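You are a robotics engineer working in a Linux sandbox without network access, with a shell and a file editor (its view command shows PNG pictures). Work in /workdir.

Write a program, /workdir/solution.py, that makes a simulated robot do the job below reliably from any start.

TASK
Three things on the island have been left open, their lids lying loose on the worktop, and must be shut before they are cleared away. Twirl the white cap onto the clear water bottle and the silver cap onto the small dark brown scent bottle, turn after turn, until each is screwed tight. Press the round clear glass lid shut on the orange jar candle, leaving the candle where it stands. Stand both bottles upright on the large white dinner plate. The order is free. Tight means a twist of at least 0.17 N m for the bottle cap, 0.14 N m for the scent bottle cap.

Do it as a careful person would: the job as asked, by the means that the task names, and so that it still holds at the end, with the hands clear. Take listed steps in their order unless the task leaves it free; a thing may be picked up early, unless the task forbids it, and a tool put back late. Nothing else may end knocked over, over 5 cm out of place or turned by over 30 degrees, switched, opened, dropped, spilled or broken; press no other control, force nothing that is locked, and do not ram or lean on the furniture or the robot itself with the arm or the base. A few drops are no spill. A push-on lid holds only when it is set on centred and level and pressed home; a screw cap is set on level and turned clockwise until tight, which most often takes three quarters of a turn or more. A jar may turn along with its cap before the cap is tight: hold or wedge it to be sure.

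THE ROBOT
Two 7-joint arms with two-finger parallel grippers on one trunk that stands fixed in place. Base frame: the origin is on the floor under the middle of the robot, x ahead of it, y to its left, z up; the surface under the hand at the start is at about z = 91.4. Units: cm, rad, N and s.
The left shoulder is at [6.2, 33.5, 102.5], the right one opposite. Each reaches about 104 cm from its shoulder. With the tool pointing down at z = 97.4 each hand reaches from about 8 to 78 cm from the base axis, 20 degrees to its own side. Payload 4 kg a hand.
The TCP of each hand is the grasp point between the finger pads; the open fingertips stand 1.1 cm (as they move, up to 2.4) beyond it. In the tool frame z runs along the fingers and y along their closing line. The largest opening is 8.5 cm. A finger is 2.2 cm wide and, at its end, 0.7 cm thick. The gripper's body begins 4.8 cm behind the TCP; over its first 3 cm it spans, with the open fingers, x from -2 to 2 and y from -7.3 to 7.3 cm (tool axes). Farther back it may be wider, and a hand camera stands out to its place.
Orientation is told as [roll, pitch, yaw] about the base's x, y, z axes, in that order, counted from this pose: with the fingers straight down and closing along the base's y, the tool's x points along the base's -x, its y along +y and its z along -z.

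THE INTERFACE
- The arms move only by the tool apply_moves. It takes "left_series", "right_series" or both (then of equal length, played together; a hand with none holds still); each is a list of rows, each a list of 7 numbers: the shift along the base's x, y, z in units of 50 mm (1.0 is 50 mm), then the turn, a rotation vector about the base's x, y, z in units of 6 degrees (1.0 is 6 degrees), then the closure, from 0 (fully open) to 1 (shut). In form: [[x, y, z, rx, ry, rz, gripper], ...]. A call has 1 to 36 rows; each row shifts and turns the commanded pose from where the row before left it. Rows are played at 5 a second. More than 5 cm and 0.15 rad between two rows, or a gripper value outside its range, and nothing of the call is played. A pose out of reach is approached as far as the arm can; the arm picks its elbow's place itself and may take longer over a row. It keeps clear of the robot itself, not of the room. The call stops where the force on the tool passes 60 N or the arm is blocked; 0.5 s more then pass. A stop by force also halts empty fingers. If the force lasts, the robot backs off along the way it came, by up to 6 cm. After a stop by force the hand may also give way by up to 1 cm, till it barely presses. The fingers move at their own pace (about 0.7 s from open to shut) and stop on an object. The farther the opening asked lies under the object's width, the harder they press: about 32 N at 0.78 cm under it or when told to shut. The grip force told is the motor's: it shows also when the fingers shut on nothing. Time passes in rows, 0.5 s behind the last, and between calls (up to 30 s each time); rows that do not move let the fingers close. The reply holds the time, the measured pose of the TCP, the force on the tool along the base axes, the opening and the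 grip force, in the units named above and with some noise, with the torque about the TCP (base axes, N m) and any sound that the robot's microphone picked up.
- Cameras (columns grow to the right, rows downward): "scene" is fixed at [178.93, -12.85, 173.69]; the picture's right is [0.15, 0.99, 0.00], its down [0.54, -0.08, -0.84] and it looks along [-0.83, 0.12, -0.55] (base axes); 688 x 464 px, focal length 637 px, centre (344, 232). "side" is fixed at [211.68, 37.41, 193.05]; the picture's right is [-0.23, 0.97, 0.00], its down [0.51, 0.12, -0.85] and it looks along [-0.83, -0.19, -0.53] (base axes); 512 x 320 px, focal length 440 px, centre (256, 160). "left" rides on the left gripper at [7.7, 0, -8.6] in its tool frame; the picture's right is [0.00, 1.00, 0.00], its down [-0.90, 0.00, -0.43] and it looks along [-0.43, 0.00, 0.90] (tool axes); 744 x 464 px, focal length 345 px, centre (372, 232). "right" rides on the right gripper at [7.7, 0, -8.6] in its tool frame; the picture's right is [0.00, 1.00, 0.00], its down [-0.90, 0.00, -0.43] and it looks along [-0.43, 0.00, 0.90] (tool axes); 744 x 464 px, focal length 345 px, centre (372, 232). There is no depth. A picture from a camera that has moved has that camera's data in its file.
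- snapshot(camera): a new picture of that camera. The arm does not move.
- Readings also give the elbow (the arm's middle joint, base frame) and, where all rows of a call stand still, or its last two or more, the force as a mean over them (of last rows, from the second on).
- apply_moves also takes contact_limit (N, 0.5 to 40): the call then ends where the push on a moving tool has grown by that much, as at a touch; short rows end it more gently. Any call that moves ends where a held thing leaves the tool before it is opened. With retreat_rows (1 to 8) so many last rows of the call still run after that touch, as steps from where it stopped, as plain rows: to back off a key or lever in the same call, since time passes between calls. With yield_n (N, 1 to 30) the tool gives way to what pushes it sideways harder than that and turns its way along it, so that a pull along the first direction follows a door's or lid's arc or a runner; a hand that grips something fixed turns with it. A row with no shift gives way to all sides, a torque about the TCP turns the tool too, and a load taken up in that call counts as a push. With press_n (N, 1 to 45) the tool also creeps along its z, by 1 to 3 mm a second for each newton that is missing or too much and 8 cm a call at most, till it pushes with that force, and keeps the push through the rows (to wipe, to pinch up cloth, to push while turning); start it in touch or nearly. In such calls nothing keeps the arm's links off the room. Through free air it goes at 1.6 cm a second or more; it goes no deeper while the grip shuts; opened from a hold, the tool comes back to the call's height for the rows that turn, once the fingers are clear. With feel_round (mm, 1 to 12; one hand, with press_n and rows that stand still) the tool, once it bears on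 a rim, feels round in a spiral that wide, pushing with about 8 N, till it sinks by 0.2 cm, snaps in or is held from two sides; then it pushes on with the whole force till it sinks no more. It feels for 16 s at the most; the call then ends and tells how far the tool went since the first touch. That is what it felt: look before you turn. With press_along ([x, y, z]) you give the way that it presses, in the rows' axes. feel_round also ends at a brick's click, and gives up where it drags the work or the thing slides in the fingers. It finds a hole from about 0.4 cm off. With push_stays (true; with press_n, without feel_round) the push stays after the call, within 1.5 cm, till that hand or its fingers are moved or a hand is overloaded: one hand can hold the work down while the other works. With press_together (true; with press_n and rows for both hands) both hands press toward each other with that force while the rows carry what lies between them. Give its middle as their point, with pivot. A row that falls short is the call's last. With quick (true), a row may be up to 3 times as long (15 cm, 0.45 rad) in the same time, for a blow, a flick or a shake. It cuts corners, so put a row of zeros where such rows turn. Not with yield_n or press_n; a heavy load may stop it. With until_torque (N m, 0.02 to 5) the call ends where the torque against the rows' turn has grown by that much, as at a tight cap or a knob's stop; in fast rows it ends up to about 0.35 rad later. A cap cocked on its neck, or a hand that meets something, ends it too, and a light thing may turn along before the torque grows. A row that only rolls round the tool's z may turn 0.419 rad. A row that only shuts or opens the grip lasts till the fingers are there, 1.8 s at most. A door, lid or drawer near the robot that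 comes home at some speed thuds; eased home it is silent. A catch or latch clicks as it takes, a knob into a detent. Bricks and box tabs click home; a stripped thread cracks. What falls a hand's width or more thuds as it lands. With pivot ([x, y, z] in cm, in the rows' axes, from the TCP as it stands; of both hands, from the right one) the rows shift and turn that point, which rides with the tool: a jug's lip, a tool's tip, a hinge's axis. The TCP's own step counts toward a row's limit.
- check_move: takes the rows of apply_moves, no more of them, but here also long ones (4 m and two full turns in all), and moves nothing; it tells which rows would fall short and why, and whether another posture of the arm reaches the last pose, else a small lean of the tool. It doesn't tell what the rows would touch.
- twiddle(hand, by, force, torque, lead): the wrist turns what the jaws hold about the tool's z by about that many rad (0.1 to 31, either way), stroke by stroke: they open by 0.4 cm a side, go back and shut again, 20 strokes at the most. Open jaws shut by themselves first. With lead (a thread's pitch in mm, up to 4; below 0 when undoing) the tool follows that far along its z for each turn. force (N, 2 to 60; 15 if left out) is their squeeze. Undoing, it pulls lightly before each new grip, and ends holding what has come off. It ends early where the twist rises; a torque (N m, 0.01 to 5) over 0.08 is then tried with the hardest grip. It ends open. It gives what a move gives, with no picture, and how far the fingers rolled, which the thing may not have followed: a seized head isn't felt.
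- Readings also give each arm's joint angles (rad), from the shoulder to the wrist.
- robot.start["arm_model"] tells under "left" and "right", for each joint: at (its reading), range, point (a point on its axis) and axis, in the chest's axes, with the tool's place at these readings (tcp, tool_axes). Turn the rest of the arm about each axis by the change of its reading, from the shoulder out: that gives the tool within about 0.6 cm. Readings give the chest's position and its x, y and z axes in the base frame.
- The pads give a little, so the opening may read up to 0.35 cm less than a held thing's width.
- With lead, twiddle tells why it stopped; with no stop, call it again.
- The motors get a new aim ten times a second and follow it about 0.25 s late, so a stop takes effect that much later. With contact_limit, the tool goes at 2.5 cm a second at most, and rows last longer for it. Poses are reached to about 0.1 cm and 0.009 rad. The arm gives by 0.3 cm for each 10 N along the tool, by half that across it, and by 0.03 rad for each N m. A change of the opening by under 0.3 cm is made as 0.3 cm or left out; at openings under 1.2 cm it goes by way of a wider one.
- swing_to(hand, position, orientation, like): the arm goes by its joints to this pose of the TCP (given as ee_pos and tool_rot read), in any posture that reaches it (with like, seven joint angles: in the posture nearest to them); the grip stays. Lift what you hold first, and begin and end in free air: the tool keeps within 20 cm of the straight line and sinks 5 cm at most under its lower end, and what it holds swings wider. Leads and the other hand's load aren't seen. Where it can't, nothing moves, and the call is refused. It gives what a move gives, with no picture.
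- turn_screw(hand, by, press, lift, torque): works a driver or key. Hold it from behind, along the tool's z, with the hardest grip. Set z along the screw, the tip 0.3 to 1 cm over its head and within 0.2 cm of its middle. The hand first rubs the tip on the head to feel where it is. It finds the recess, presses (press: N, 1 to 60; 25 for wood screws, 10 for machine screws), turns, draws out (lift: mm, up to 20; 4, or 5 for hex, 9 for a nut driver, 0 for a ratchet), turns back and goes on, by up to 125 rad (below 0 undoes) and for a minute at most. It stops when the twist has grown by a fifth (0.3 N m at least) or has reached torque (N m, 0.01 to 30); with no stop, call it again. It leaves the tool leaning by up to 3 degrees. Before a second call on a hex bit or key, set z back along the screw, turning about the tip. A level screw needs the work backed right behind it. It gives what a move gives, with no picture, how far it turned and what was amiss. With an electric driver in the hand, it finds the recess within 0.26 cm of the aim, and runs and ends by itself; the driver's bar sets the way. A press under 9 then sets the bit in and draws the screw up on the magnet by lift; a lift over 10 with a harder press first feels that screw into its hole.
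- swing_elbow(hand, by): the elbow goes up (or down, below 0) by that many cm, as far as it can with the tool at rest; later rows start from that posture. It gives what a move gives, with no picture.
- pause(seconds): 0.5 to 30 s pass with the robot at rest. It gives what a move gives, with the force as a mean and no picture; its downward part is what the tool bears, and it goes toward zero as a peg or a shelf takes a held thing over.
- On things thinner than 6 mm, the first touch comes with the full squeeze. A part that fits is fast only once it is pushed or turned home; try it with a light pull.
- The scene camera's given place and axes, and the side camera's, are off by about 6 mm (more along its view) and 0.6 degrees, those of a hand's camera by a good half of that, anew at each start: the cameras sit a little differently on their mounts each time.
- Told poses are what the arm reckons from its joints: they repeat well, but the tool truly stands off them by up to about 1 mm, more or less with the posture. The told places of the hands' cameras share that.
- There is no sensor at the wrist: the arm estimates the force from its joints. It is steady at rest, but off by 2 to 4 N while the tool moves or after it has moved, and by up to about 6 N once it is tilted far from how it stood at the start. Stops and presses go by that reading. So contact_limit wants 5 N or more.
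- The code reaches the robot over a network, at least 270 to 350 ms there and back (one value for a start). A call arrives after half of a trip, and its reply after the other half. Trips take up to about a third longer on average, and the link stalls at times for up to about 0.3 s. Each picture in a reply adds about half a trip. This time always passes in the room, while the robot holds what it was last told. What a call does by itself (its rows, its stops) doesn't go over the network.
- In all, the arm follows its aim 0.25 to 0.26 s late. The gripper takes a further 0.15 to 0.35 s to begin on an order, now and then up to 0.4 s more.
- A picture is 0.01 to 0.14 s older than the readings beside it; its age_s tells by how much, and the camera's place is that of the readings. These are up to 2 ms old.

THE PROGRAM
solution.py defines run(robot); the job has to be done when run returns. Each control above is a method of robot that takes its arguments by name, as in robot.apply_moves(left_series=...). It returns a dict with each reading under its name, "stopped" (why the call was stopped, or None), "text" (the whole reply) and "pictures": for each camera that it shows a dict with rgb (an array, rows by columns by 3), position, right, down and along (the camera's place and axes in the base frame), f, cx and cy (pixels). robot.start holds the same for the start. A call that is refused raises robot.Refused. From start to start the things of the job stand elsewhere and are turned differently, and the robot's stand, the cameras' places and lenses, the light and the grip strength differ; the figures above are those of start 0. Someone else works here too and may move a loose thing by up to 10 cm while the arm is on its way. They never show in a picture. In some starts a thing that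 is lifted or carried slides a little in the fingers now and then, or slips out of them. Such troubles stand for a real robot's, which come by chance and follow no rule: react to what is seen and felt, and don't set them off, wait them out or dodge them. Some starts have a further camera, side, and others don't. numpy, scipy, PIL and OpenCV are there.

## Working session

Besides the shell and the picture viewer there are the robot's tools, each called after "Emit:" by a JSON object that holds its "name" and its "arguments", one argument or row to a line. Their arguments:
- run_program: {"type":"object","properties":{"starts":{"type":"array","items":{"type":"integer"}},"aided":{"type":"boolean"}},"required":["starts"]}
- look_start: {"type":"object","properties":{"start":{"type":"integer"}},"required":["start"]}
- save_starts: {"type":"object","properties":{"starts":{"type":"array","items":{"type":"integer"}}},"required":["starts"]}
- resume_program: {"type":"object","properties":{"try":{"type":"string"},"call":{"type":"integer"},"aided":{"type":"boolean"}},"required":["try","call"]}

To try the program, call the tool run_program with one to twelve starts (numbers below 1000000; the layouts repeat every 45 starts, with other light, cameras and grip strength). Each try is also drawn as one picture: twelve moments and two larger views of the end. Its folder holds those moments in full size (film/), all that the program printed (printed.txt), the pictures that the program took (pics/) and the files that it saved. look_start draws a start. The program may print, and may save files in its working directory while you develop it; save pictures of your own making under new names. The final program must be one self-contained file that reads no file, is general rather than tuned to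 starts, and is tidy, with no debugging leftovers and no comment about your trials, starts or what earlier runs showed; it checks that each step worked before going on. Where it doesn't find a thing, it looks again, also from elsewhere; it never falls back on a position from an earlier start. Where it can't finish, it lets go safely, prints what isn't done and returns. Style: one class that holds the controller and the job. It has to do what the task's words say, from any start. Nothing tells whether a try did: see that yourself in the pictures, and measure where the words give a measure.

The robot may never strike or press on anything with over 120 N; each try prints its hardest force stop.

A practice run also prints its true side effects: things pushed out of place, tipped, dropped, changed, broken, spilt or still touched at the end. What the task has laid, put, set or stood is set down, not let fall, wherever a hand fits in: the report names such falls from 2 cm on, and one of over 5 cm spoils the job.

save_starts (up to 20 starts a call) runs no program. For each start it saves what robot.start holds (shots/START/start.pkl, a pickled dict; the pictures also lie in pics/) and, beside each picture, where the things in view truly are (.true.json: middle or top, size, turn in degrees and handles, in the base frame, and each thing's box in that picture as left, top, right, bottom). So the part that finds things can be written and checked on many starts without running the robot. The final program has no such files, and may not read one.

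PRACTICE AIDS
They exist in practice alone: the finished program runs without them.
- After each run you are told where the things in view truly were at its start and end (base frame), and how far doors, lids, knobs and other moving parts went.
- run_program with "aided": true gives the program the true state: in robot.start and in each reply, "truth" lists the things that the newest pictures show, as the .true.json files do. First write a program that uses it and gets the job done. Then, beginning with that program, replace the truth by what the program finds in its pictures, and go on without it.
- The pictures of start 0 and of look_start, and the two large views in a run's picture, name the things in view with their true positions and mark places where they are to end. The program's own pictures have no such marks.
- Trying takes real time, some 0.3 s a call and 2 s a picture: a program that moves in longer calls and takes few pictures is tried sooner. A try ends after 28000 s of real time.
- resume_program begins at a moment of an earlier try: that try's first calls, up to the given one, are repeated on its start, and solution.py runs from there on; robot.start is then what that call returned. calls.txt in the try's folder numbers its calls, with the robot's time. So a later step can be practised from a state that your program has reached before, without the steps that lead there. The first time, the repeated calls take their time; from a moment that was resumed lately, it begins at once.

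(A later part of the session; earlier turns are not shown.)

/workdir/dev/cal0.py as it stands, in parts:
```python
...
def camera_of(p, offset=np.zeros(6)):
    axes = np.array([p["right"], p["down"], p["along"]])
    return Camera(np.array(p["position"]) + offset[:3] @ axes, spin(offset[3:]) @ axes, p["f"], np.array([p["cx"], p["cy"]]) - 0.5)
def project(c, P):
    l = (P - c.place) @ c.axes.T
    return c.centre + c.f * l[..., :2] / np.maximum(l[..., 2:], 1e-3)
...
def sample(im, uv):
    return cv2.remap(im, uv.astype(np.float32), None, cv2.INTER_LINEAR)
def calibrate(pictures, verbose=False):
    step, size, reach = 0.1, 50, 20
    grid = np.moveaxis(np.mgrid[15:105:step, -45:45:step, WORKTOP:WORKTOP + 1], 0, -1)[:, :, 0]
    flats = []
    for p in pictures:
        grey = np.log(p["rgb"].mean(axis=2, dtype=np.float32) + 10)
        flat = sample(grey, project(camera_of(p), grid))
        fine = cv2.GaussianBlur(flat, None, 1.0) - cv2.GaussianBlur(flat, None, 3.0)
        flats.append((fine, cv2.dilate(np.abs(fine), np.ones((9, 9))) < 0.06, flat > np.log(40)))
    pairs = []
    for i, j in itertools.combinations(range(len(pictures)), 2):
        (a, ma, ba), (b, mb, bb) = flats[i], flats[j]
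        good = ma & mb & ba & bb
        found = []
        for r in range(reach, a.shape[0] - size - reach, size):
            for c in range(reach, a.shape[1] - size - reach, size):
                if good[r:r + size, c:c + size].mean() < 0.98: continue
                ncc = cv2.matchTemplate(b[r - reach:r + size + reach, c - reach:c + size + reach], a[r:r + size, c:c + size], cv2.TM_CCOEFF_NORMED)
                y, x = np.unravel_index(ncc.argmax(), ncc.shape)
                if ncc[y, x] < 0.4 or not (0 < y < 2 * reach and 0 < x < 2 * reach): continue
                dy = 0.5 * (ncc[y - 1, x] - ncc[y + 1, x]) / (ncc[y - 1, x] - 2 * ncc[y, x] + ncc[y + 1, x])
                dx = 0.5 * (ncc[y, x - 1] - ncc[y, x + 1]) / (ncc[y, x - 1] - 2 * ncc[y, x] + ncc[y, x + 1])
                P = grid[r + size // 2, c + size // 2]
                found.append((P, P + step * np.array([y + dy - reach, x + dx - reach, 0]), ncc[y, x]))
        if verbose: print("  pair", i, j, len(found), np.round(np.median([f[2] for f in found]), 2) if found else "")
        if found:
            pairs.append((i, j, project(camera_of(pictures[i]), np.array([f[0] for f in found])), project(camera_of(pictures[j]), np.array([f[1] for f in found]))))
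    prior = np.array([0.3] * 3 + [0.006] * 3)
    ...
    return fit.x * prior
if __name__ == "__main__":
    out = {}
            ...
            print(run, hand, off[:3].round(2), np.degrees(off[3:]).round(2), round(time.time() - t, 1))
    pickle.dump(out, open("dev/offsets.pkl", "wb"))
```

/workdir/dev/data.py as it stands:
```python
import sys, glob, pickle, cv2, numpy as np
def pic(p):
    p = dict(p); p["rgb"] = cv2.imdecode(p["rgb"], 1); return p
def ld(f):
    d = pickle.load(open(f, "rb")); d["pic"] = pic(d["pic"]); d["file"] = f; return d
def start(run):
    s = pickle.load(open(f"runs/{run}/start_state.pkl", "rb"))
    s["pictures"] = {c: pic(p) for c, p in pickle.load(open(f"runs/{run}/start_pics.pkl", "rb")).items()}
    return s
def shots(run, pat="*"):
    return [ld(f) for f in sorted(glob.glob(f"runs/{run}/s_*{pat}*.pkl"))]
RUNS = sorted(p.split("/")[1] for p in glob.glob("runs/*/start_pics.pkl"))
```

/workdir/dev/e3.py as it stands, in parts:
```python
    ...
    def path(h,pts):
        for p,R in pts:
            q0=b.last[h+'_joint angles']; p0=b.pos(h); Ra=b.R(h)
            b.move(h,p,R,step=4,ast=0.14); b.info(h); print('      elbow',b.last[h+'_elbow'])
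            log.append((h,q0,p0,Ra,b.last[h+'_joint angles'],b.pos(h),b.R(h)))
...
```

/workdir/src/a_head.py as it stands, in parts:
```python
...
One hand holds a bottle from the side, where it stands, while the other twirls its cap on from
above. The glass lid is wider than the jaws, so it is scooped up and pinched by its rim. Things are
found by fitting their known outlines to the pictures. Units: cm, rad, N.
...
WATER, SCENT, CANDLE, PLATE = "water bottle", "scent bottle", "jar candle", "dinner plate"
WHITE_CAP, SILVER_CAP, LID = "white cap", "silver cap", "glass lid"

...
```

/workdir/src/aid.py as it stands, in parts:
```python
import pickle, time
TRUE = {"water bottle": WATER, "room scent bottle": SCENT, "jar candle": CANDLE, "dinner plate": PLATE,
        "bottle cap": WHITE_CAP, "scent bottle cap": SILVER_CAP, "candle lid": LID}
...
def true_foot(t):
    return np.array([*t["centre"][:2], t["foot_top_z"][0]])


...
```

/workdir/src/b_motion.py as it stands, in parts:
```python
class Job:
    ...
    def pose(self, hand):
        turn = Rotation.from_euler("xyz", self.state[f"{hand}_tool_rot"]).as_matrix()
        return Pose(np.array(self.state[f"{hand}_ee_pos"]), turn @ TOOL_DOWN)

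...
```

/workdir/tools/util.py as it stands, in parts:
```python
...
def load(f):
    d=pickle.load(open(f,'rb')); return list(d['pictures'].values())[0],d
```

View /workdir/view/a.png

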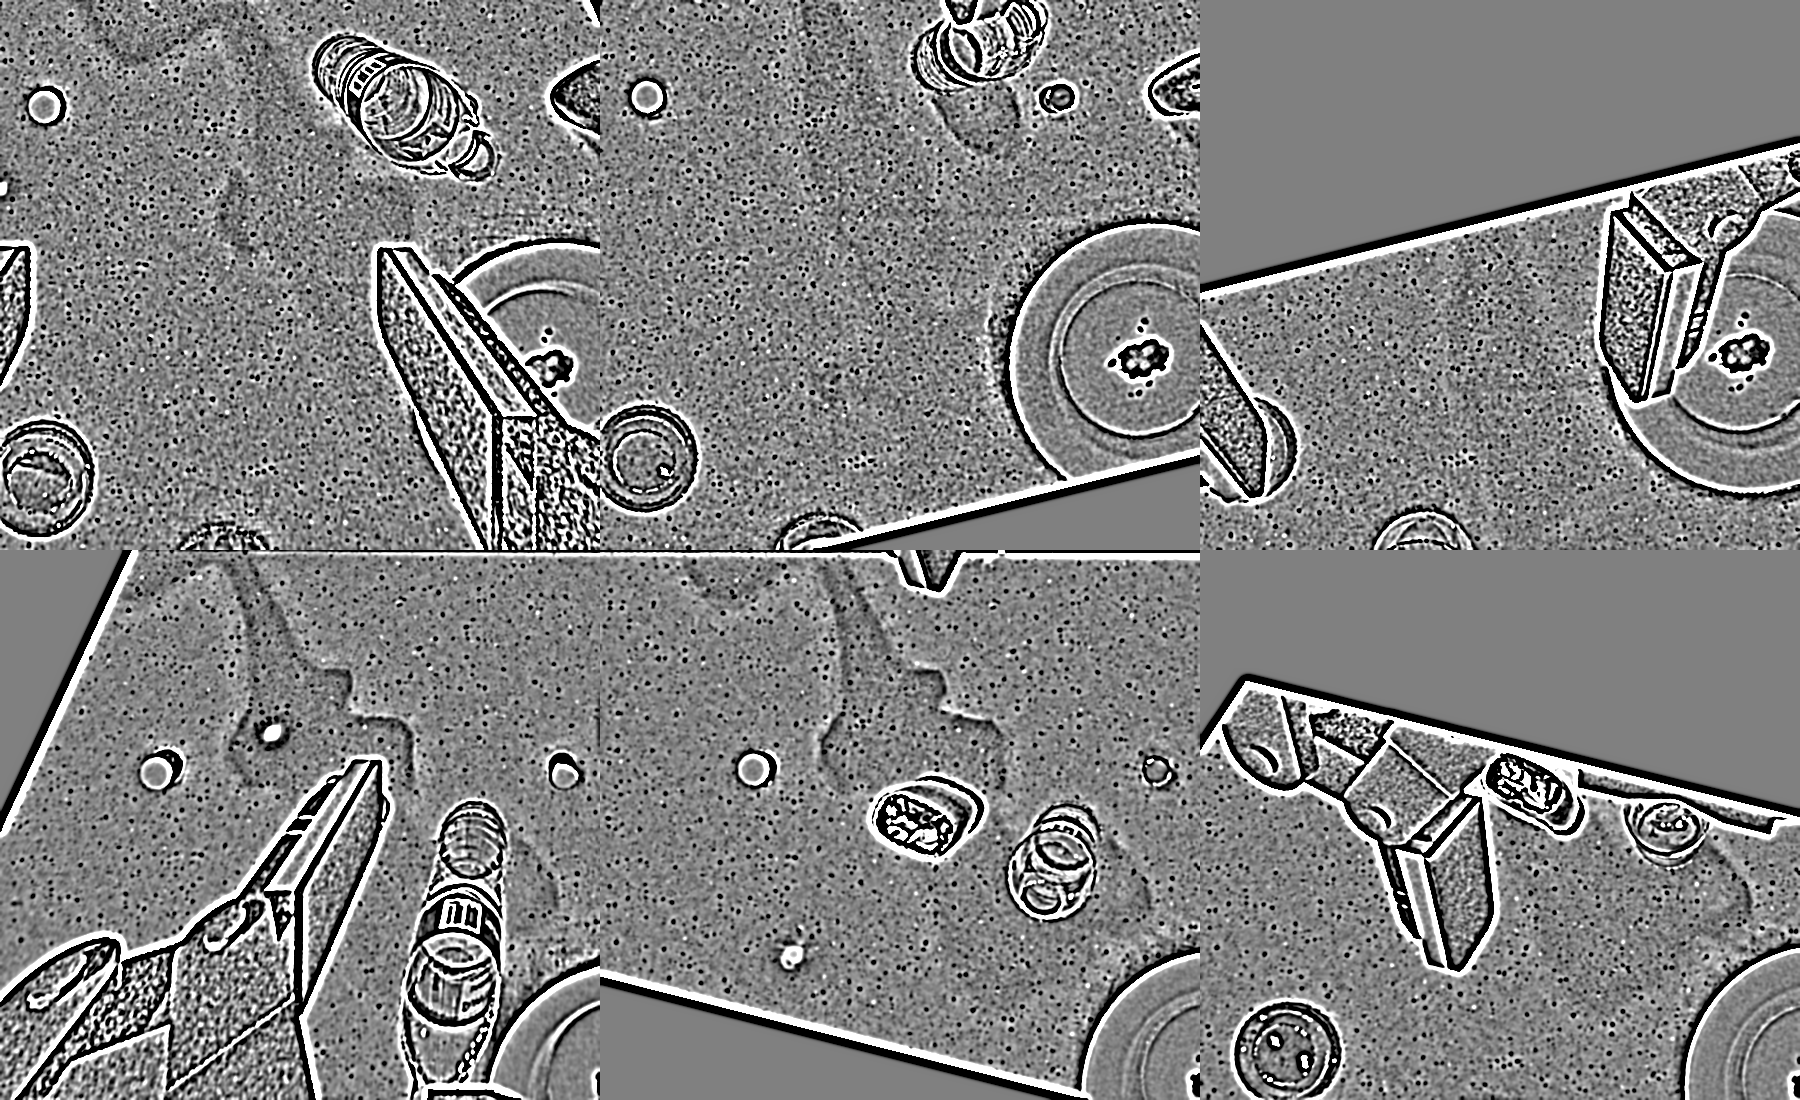

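```bash
cd /workdir; python - <<'EOF'
s=open("dev/cal0.py").read()
s=s.replace("flats.append((fine, cv2.dilate(np.abs(fine), np.ones((9, 9))) < 0.06, flat > np.log(40)))","flats.append((np.clip(fine, -0.05, 0.05), cv2.blur(np.abs(fine), (11, 11)) < 0.03, flat > np.log(40)))")
s=s.replace("< 0.98: continue","< 0.95: continue").replace("ncc[y, x] < 0.4","ncc[y, x] < 0.35")
open("dev/cal0.py","w").write(s)
EOF
python dev/cal0.py 2>&1 | paste - - - - - | sed 's/  */ /g' | cut -c1-220
```

```text
 pair 0 1 69 0.78	 pair 0 2 39 0.72	 pair 1 2 22 0.75	 before 0.19468605180396992 after 0.024157686387955124	012_start1 left [ 0.13 0.2 -0.11] [-0.12 0.06 -0.3 ] 0.2
 pair 0 1 72 0.69	 pair 0 2 35 0.66	 pair 1 2 26 0.66	 before 0.5207333108618792 after 0.011474821533198565	012_start1 right [-0.03 -0.11 0.7 ] [0.02 0.3 0.14] 0.2
 pair 0 1 51 0.85	 pair 0 2 10 0.84	 pair 1 2 23 0.84	 before 0.4847281088431803 after 0.01860777018683457	012_start20 left [-0.51 0.13 -0.6 ] [ 0.02 -0.26 0.25] 0.2
 pair 0 1 79 0.6	 pair 0 2 35 0.58	 pair 1 2 33 0.62	 before 0.47248865017134634 after 0.011990157889497866	012_start20 right [-0.15 -0.33 -0.1 ] [-0.11 0. 0.15] 0.2
 pair 0 1 54 0.58	 pair 0 2 25 0.51	 pair 1 2 19 0.61	 before 1.0142959733909258 after 0.018358447730943084	012_start22 left [-0.05 0.29 0.23] [0.35 0.24 0.03] 0.2
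 pair 0 1 75 0.7	 pair 0 2 32 0.69	 pair 1 2 29 0.69	 before 0.2425284599143538 after 0.010312615038562178	012_start22 right [ 0.05 -0.15 0.36] [-0.08 0.03 0.19] 0.2
 pair 0 1 68 0.76	 pair 0 2 16 0.72	 pair 1 2 16 0.69	 before 0.2293229333268556 after 0.010661785230119847	012_start41 left [ 0.44 -0.13 -0.23] [ 0. -0.16 0.17] 0.2
 pair 0 1 71 0.71	 pair 0 2 15 0.68	 pair 1 2 21 0.72	 before 1.2095868717513092 after 0.010570229936028852	012_start41 right [0.5 0.43 0.33] [ 0.22 -0.13 0.12] 0.2
 pair 0 1 71 0.81	 pair 0 2 35 0.8	 pair 1 2 30 0.81	 before 0.5166893699304884 after 0.01253028565661296	012_start6 left [0.05 0.25 0.63] [0.23 0.23 0.37] 0.2
 pair 0 1 52 0.59	 pair 0 2 21 0.58	 pair 1 2 29 0.64	 before 0.627612625818875 after 0.010119450651646211	012_start6 right [ 0.02 -0.08 0.26] [-0.27 -0.36 0.04] 0.2
 pair 0 1 77 0.75	 pair 0 2 28 0.73	 pair 1 2 27 0.75	 before 0.2858561830228261 after 0.01253407075043711	012_start9 left [-0.05 -0.04 0.08] [ 0.27 -0.22 0.09] 0.2
 pair 0 1 60 0.51	 pair 0 2 19 0.42	 pair 1 2 21 0.52	 before 0.4217872955998807 after 0.0159618072551595	012_start9 right [0.06 0.22 0.11] [ 0.12 -0.06 0.05] 0.2
```

```bash
cd /workdir; cat > dev/prof.py <<'EOF'
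import sys; sys.path.insert(0, "dev")
from cal0 import *
OFF = pickle.load(open("dev/offsets.pkl", "rb"))
def cam(d): return camera_of(d["pic"], OFF.get((d["file"].split("/")[1], d["camera"]), np.zeros(6)))
def foot(t): return np.array([*t["centre"][:2], t["foot_top_z"][0]])
def upright(d, name, half, top, px=35, gain=1.6):
    c = cam(d); f = foot(d["truth"][name]); v = c.place - f
    a = np.arctan2(v[1], v[0]); side = np.array([-np.sin(a), np.cos(a), 0])
    Z, S = np.mgrid[top:-3:-1 / px, -half:half:1 / px]
    im = sample(d["pic"]["rgb"], project(c, f + S[..., None] * side + Z[..., None] * [0, 0, 1]))[:, :, ::-1]
    im = cv2.convertScaleAbs(np.ascontiguousarray(im), alpha=gain)
    for z in range(0, int(top)):
        for s in range(-int(half), int(half) + 1):
            cv2.circle(im, (int((s + half) * px), int((top - z) * px)), 1, (0, 255, 255) if z % 5 else (0, 0, 255), -1)
    cv2.putText(im, "d %.0f z %.0f yaw %.0f" % (np.hypot(*v[:2]), v[2], (np.degrees(a) - d["truth"][name]["yaw"]) % 360), (3, 14), 0, 0.5, (0, 255, 0))
    return im
if __name__ == "__main__":
    name, half, top, dmin, dmax, elev = sys.argv[1], *map(float, sys.argv[2:7])
    found = []
    for run in RUNS:
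        for d in shots(run):
            if d["camera"] in ("left", "right") and name in d["truth"]:
                c = cam(d); f = foot(d["truth"][name]); v = c.place - f; dist = np.hypot(*v[:2])
                uv = project(c, np.array([f, f + [0, 0, top - 2]]))
                if dmin < dist < dmax and (v[2] - top / 2) / dist < elev and (uv > 0).all() and (uv < [744, 330]).all():
                    found.append((dist, d["file"], upright(d, name, half, top, px=int(600 / top))))
    found.sort(key=lambda f: f[0]); n = int(1800 / found[0][2].shape[1])
    found = found[::max(len(found) // (2 * n), 1)][:2 * n]
    print([f[1][5:26] for f in found])
    ims = [f[2] for f in found]
    while len(ims) % n: ims.append(ims[0] * 0)
    cv2.imwrite("view/a.png", np.vstack([np.hstack(ims[i:i + n]) for i in range(0, len(ims), n)]))
EOF
python dev/prof.py "water bottle" 5 20 10 45 1.0
```

```text
['012_start20/s_035_lef', '012_start1/s_142_righ', '012_start1/s_140_righ', '012_start22/s_115_rig', '012_start22/s_113_rig', '012_start41/s_104_rig', '012_start41/s_106_rig', '012_start9/s_138_righ', '012_start9/s_140_righ', '012_start6/s_119_left', '012_start6/s_117_left', '012_start22/s_076_rig']
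```

View /workdir/view/a.png

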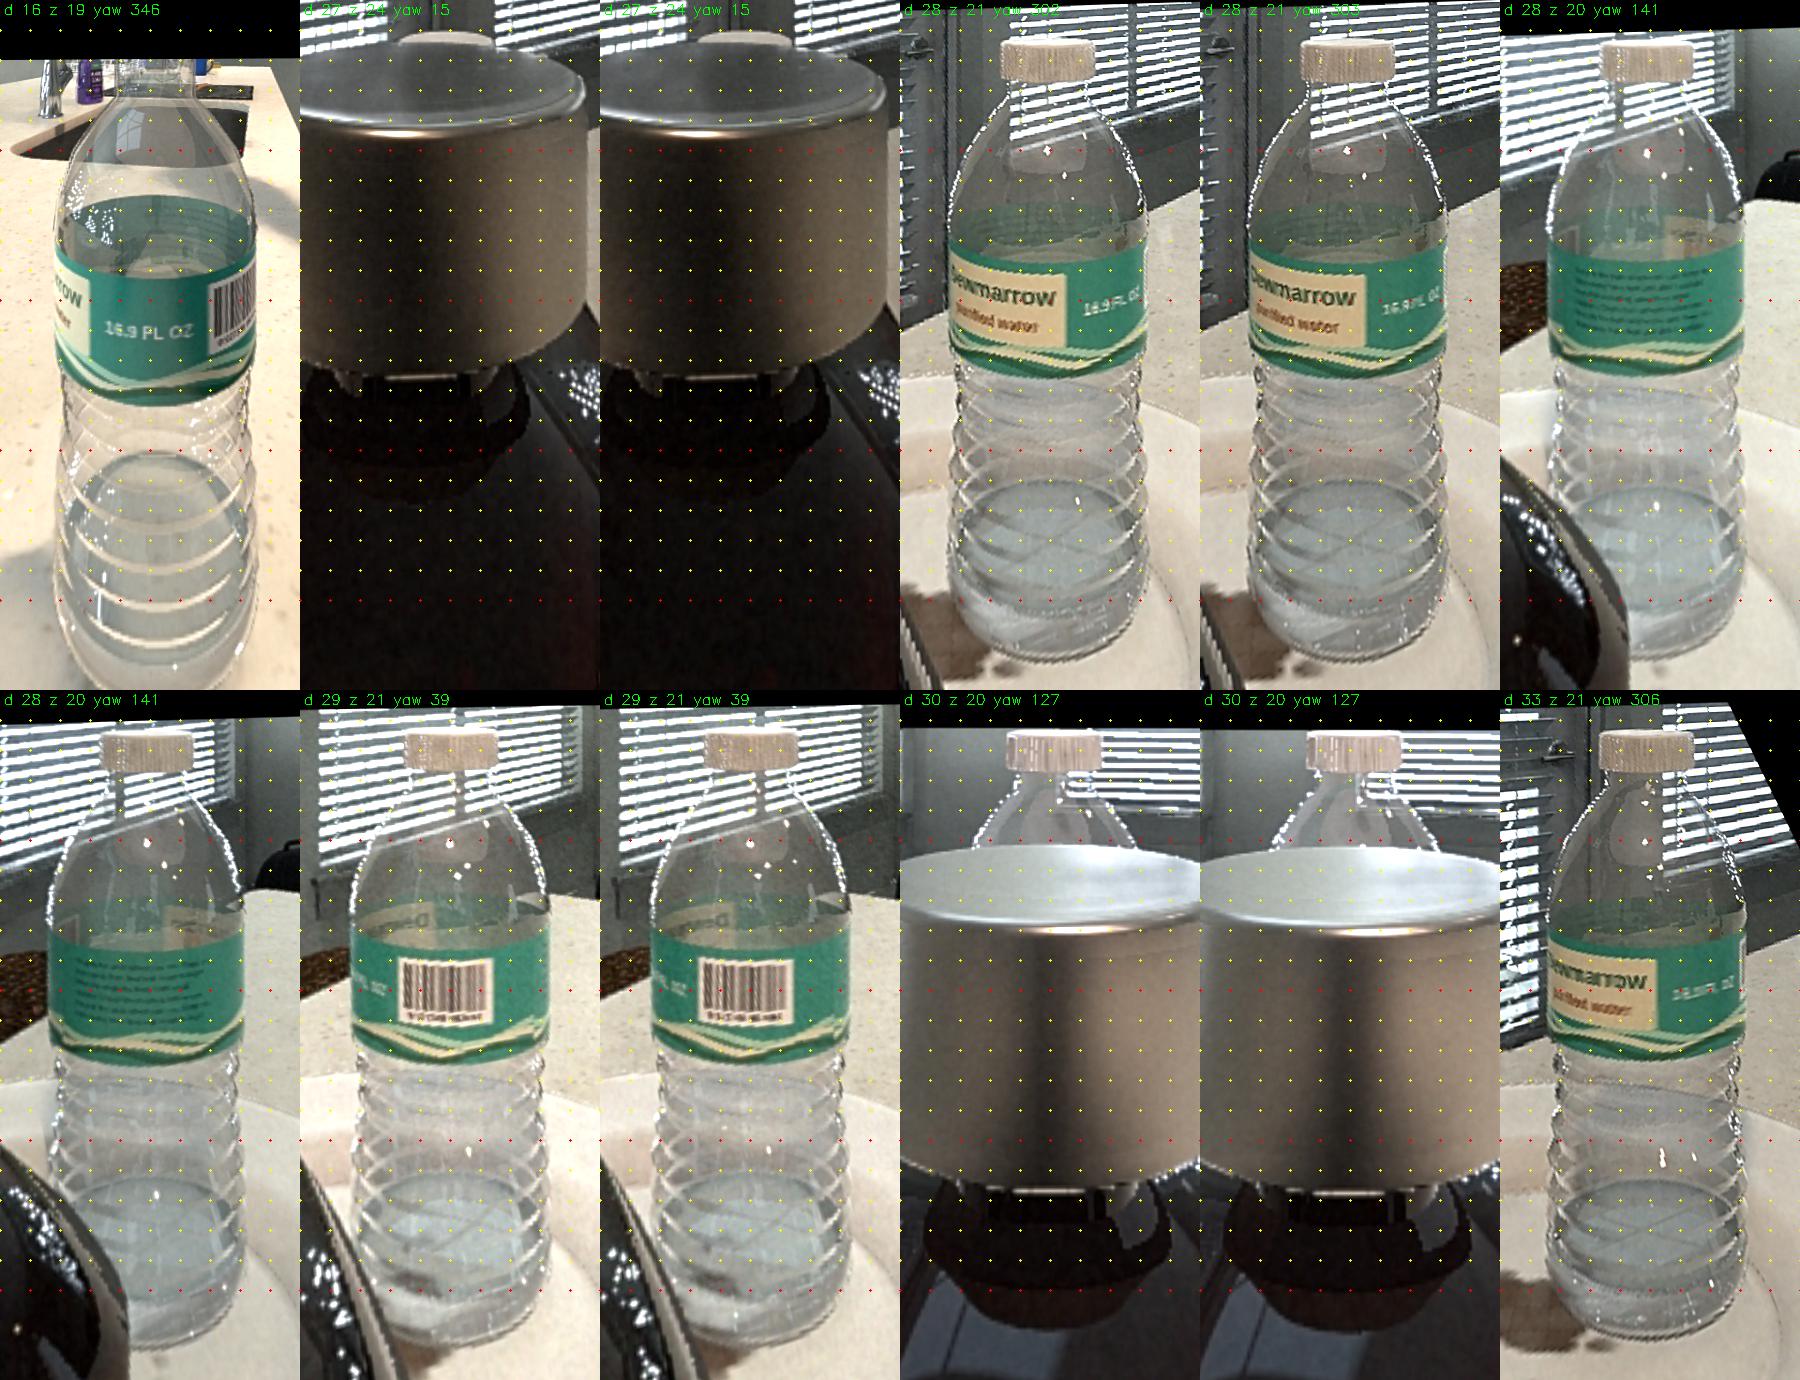

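```bash
cd /workdir; python dev/prof.py "scent bottle" 5 14 12 50 1.3; cp view/a.png view/b.png;  python dev/prof.py "jar candle" 7 14 14 50 1.0
```

```text
['012_start1/s_113_righ', '012_start1/s_151_righ', '012_start6/s_063_righ', '012_start41/s_079_rig', '012_start9/s_109_righ', '012_start9/s_014_righ', '012_start41/s_171_rig', '012_start22/s_007_rig']
['012_start41/s_139_rig', '012_start1/s_178_righ', '012_start6/s_149_righ', '012_start9/s_168_righ', '012_start6/s_161_righ', '012_start22/s_133_rig']
```

View /workdir/view/b.png

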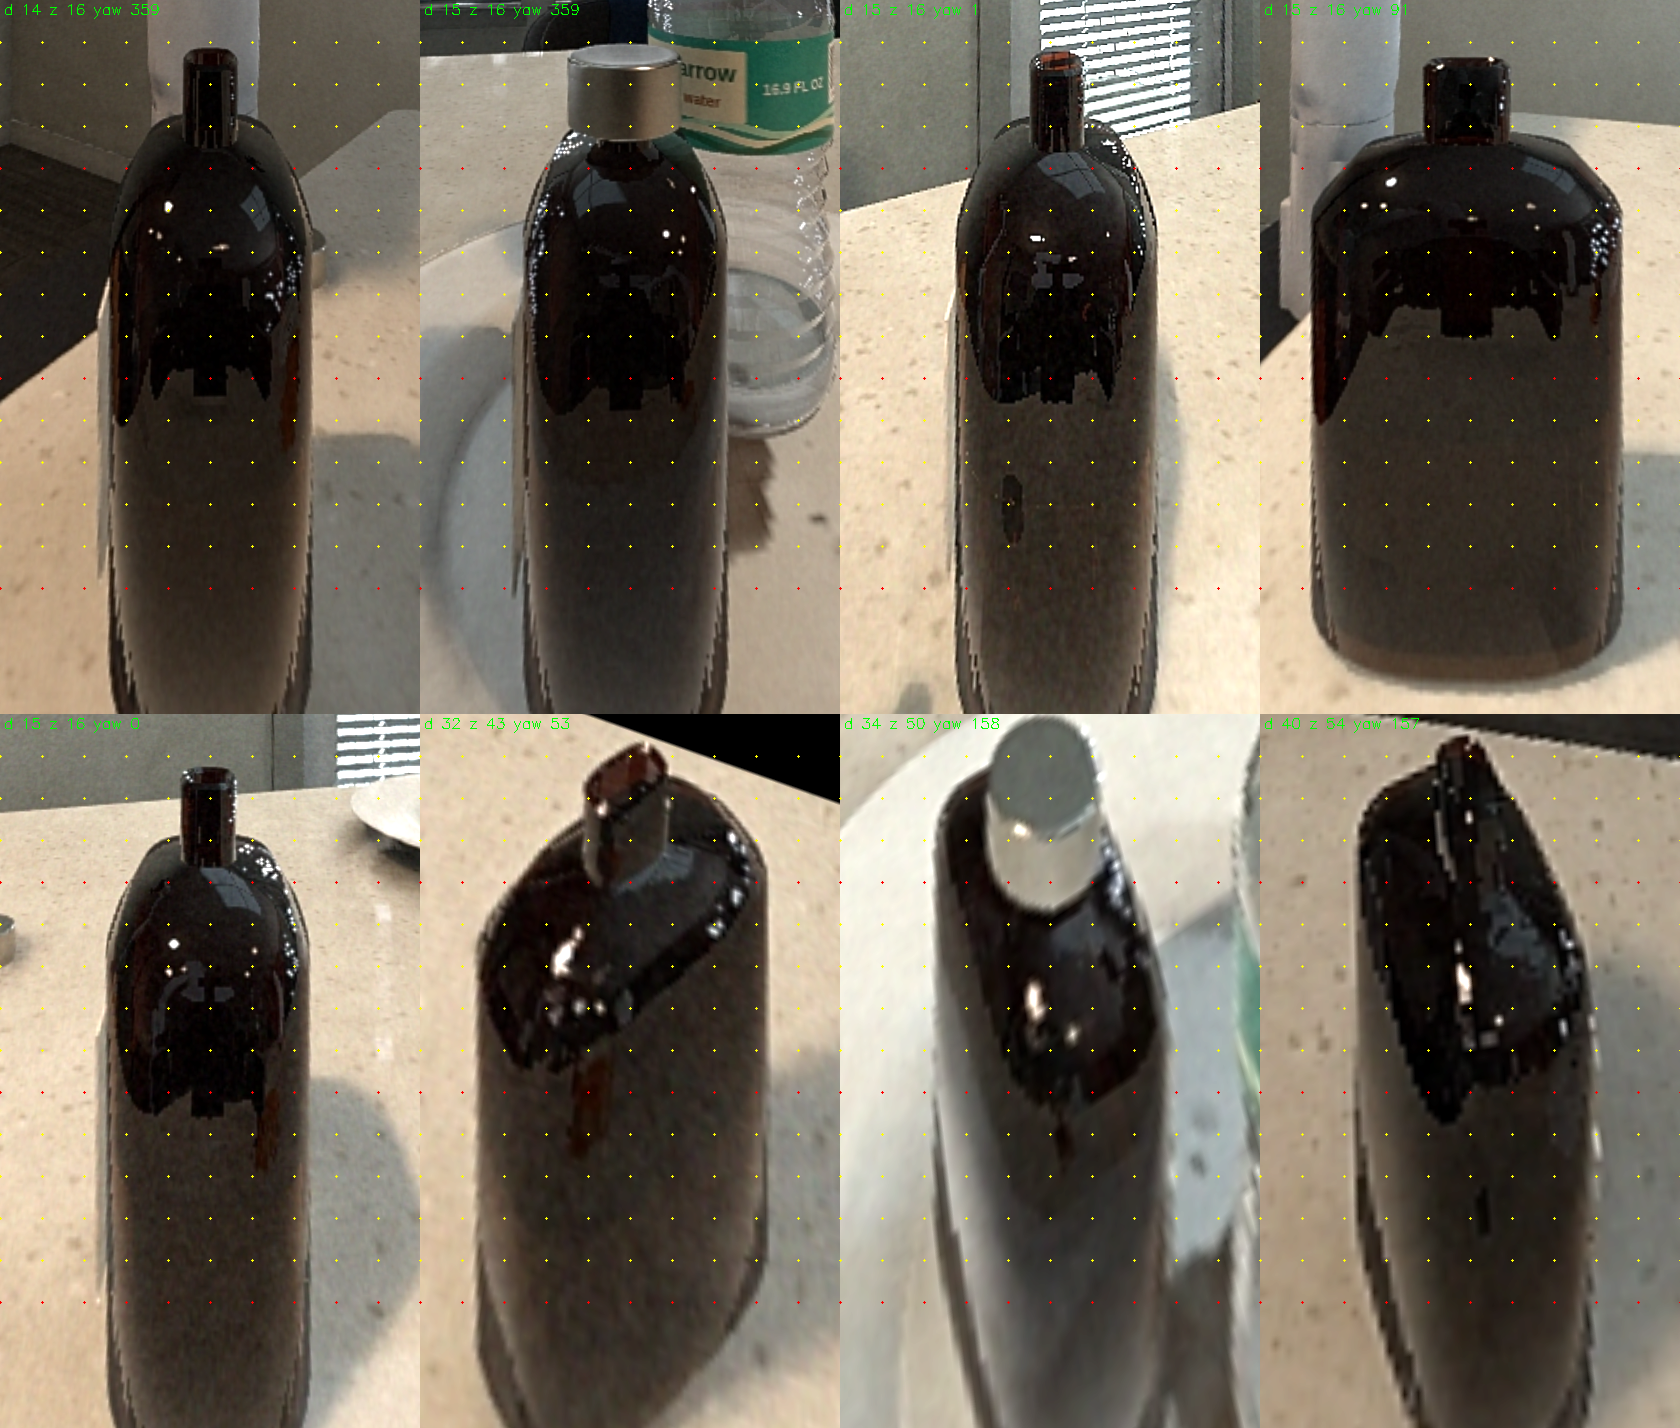

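View /workdir/view/a.png

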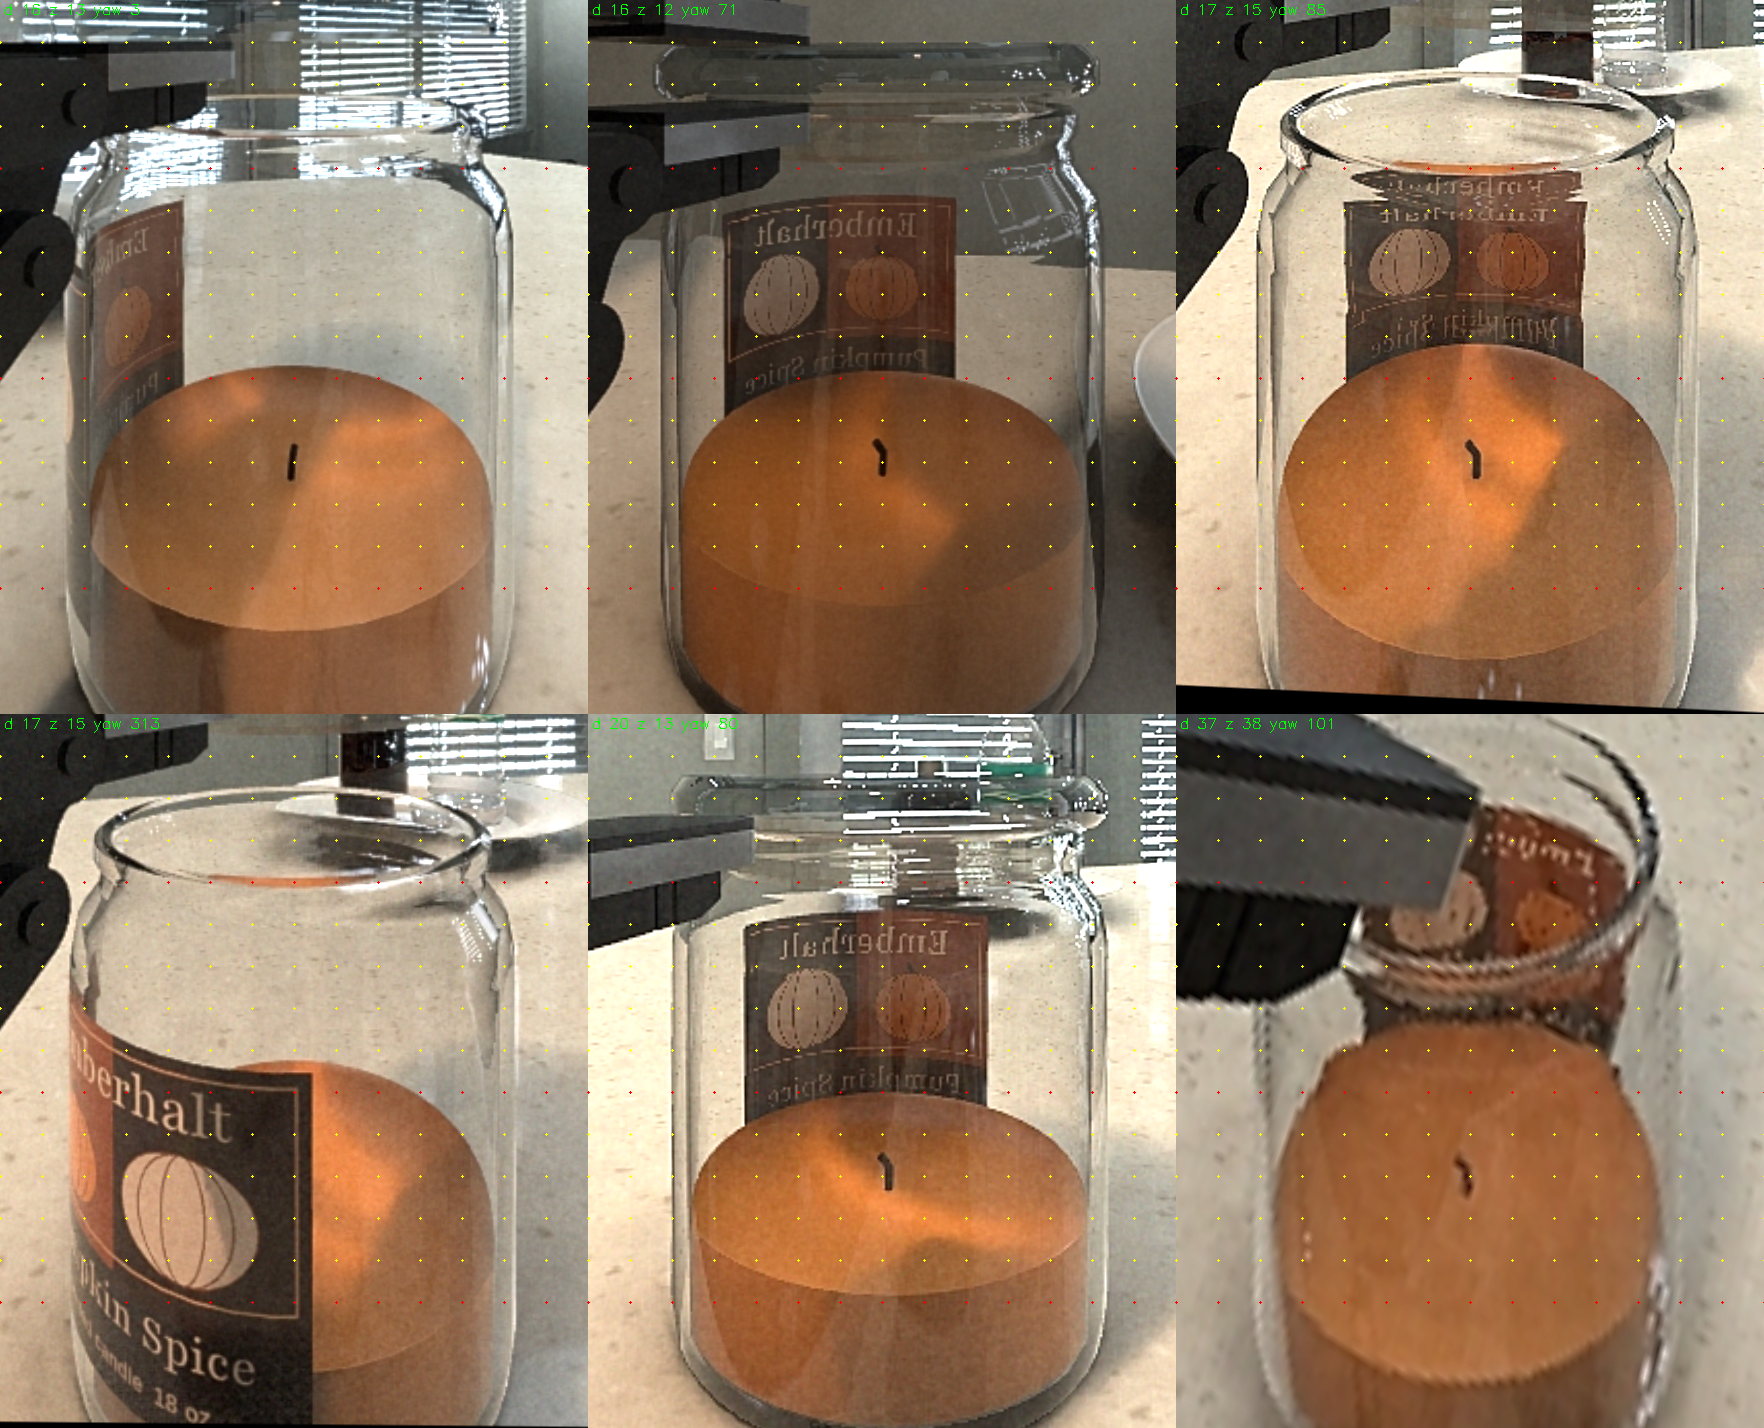

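```bash
cd /workdir; cat > dev/see.py <<'EOF'
import itertools, cv2, numpy as np
from collections import namedtuple
WORKTOP = 91.4
UP = np.array([0, 0, 1.0])
WATER, SCENT, CANDLE, PLATE = "water bottle", "scent bottle", "jar candle", "dinner plate"
WHITE_CAP, SILVER_CAP, LID = "white cap", "silver cap", "glass lid"
def spin(v): return cv2.Rodrigues(np.asarray(v, float))[0]
def fingertip(opening): return np.sqrt(5.75 ** 2 - (opening / 2 - 0.57) ** 2) - 3.3

View = namedtuple("View", "place axes f centre edges")
SHAPE = {
    WATER: [[(0.1, 2.6), (1.0, 3.25), (12.5, 3.3), (14.0, 3.1), (15.0, 2.7), (16.0, 2.1), (16.8, 1.3)], [(8.7, 3.3)], [(12.3, 3.3)], [(16.9, 1.3), (18.3, 1.3)]],
    SCENT: [[(0.0, 3.3), (0.4, 3.6), (8.7, 3.6), (9.6, 2.9), (10.3, 1.8), (10.7, 1.0)], [(10.7, 1.0), (12.4, 1.0)]],
    CANDLE: [[(0.0, 4.6), (0.6, 5.05), (9.0, 5.05), (11.3, 4.5)], [(2.6, 4.6)], [(11.3, 4.3)]],
    PLATE: [[(2.4, 13.4)], [(0.7, 7.7)]],
    WHITE_CAP: [[(0.0, 1.58), (1.2, 1.58)], [(1.2, 1.55)]],
    SILVER_CAP: [[(0.0, 1.35), (1.6, 1.35)], [(1.6, 1.3)]],
    LID: [[(1.2, 5.0), (2.0, 5.0)], [(2.15, 3.5)]],
}
SECTION = [0.625, 3.2]

def view_of(picture, mount, edges=None):
    axes = np.array([picture["right"], picture["down"], picture["along"]])
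    return View(np.array(picture["position"]) + mount[:3] @ axes, spin(mount[3:]) @ axes, picture["f"],
                np.array([picture["cx"], picture["cy"]]) - 0.5, edges)

def project(view, points):
    local = (points - view.place) @ view.axes.T
    return view.centre + view.f * local[..., :2] / np.maximum(local[..., 2:], 0.5)

def sample(image, pixels):
    return cv2.remap(image, pixels.astype(np.float32), None, cv2.INTER_LINEAR)

FLOOR = 3.0
def edge_maps(rgb, clear):
    """For the picture and its halvings: edge strength as a vector at twice the edge's angle, and where it counts."""
    maps, image = [], np.log(cv2.GaussianBlur(rgb.astype(np.float32), None, 0.7) + 12)
    for _ in range(4):
        gx, gy = (cv2.Scharr(image, -1, *order) for order in ((1, 0), (0, 1)))
        xx, yy, xy = (gx * gx).sum(axis=2), (gy * gy).sum(axis=2), (gx * gy).sum(axis=2)
        size = np.sqrt(xx + yy) + 1e-6
        weight = clear / (size * (size + FLOOR * np.median(size)))
        maps.append(np.dstack([(xx - yy) * weight, 2 * xy * weight, clear]))
        image, clear = cv2.pyrDown(image), clear[::2, ::2]
    return maps

def finger_mask(view, shape, pose, opening):
    clear = np.ones(shape, np.float32)
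    half, tip = opening / 2, fingertip(opening)
    if pose is not None:
      for side in (-1, 1):
        for part in (((1.2, half - 0.1, tip + 0.1), (1.2, half + 0.9, tip + 0.1), (1.2, half - 0.1, tip - 4), (1.3, half + 1.6, tip - 3)),
                     ((1.5, half + 0.1, tip - 3.8), (1.5, half + 2.3, tip - 3.6), (2.0, half + 4.6, tip - 6.0), (2.0, 7.3, -7.5), (2.0, 0.4, -7.0))):
            corners = np.array([(flip * x, side * y, z) for x, y, z in part for flip in (-1, 1)])
            cv2.fillConvexPoly(clear, cv2.convexHull(project(view, pose.p + corners @ pose.R.T).astype(np.int32)), 0)
    return clear

def solids(name, yaw, shape=None):
    around = np.arange(40) * np.pi / 20
    section = np.column_stack([np.cos(around), np.sin(around), np.zeros(40)])
    if name == SCENT:
        section = (np.sign(section) * np.abs(section) ** (2 / SECTION[1]) * [1, SECTION[0], 0]) @ spin(-yaw * UP)
    return [np.vstack([radius * section + z * UP for z, radius in profile]) for profile in shape or SHAPE[name]]

def outline(view, solids, foot, count=40):
    """Points along the outlines of convex solids, as this view sees them, and their edges' doubled angles."""
    points, angles = [], []
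    for solid in solids:
        pixels = project(view, solid + foot)
        hull = cv2.convexHull(pixels.astype(np.float32), returnPoints=False).ravel()
        hull = np.r_[hull, hull[0]]
        sides = np.diff(pixels[hull], axis=0)
        length = np.r_[0, np.cumsum(np.hypot(*sides.T))] + 1e-9 * np.arange(len(hull))
        at = np.interp((np.arange(count) + 0.5) / count * length[-1], length, np.arange(len(hull)))
        side, share = at.astype(int), at[:, None] % 1
        points.append(foot + solid[hull[side]] * (1 - share) + solid[hull[side + 1]] * share)
        angles.append(2 * np.arctan2(sides[side, 0], -sides[side, 1]))
    angles = np.concatenate(angles)
    return np.vstack(points), np.column_stack([np.cos(angles), np.sin(angles)])

def agreement(view, solids, foot, shifts, grain):
    """For each shift of the thing: how well its outline lies on edges, and which share of it is in sight."""
    points, doubled = outline(view, solids, foot)
    scale = int(np.clip(np.log2(grain * view.f / np.linalg.norm(points.mean(axis=0) - view.place)) + 0.5, 0, 3))
    seen = sample(view.edges[scale], project(view, points + shifts[:, None]) / 2 ** scale)
    return np.einsum("spk,pk->s", seen[..., :2], doubled) / len(points), seen[..., 2].mean(axis=1)
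EOF
cat > dev/views.py <<'EOF'
import sys; sys.path.insert(0, "dev")
from data import *
import see
from see import *
from scipy.spatial.transform import Rotation
Pose = namedtuple("Pose", "p R")
OFF = pickle.load(open("dev/offsets.pkl", "rb"))
def pose(state, hand):
    return Pose(np.array(state[f"{hand}_ee_pos"]), Rotation.from_euler("xyz", state[f"{hand}_tool_rot"]).as_matrix() @ np.diag([-1., 1, -1]))
def mk(run, camera, picture, state):
    v = view_of(picture, OFF.get((run, camera), np.zeros(6)))
    hand = camera in ("left", "right")
    clear = finger_mask(v, picture["rgb"].shape[:2], pose(state, camera) if hand else None, min(state[f"{camera}_opening"], 8.53) if hand else 0)
    return v._replace(edges=edge_maps(picture["rgb"], clear))
def view(d): return mk(d["file"].split("/")[1], d["camera"], d["pic"], d["state"])
def foot(t): return np.array([*t["centre"][:2], t["foot_top_z"][0]])
def draw(d, v, things, gain=1.3):
    im = cv2.convertScaleAbs(np.ascontiguousarray(d["pic"]["rgb"][:, :, ::-1]), alpha=gain)
    im[v.edges[0][..., 2] < 0.5, 2] = 90
    for name, f, yaw in things:
        for p in project(v, outline(v, solids(name, yaw), f)[0]):
            cv2.circle(im, tuple(np.round(np.clip(p, -9, 999)).astype(int)), 1, (0, 255, 0), -1)
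    return cv2.resize(im, (744, 464))
def sheet(ims, n):
    while len(ims) % n: ims.append(ims[0] * 0)
    cv2.imwrite("view/a.png", np.vstack([np.hstack(ims[i:i + n]) for i in range(0, len(ims), n)]))
if __name__ == "__main__":
    ims = []
    for f in sys.argv[1:]:
        d = ld(f); v = view(d)
        ims.append(draw(d, v, [(n, foot(t), np.radians(t["yaw"])) for n, t in d["truth"].items()]))
        e = v.edges[0]; ims.append(cv2.resize(cv2.applyColorMap((np.hypot(e[..., 0], e[..., 1]) * 255).astype(np.uint8), cv2.COLORMAP_BONE), (744, 464)))
    sheet(ims, 2)
EOF
python dev/views.py runs/012_start1/s_{002,026,128}_*
```

```text
(no output)
```

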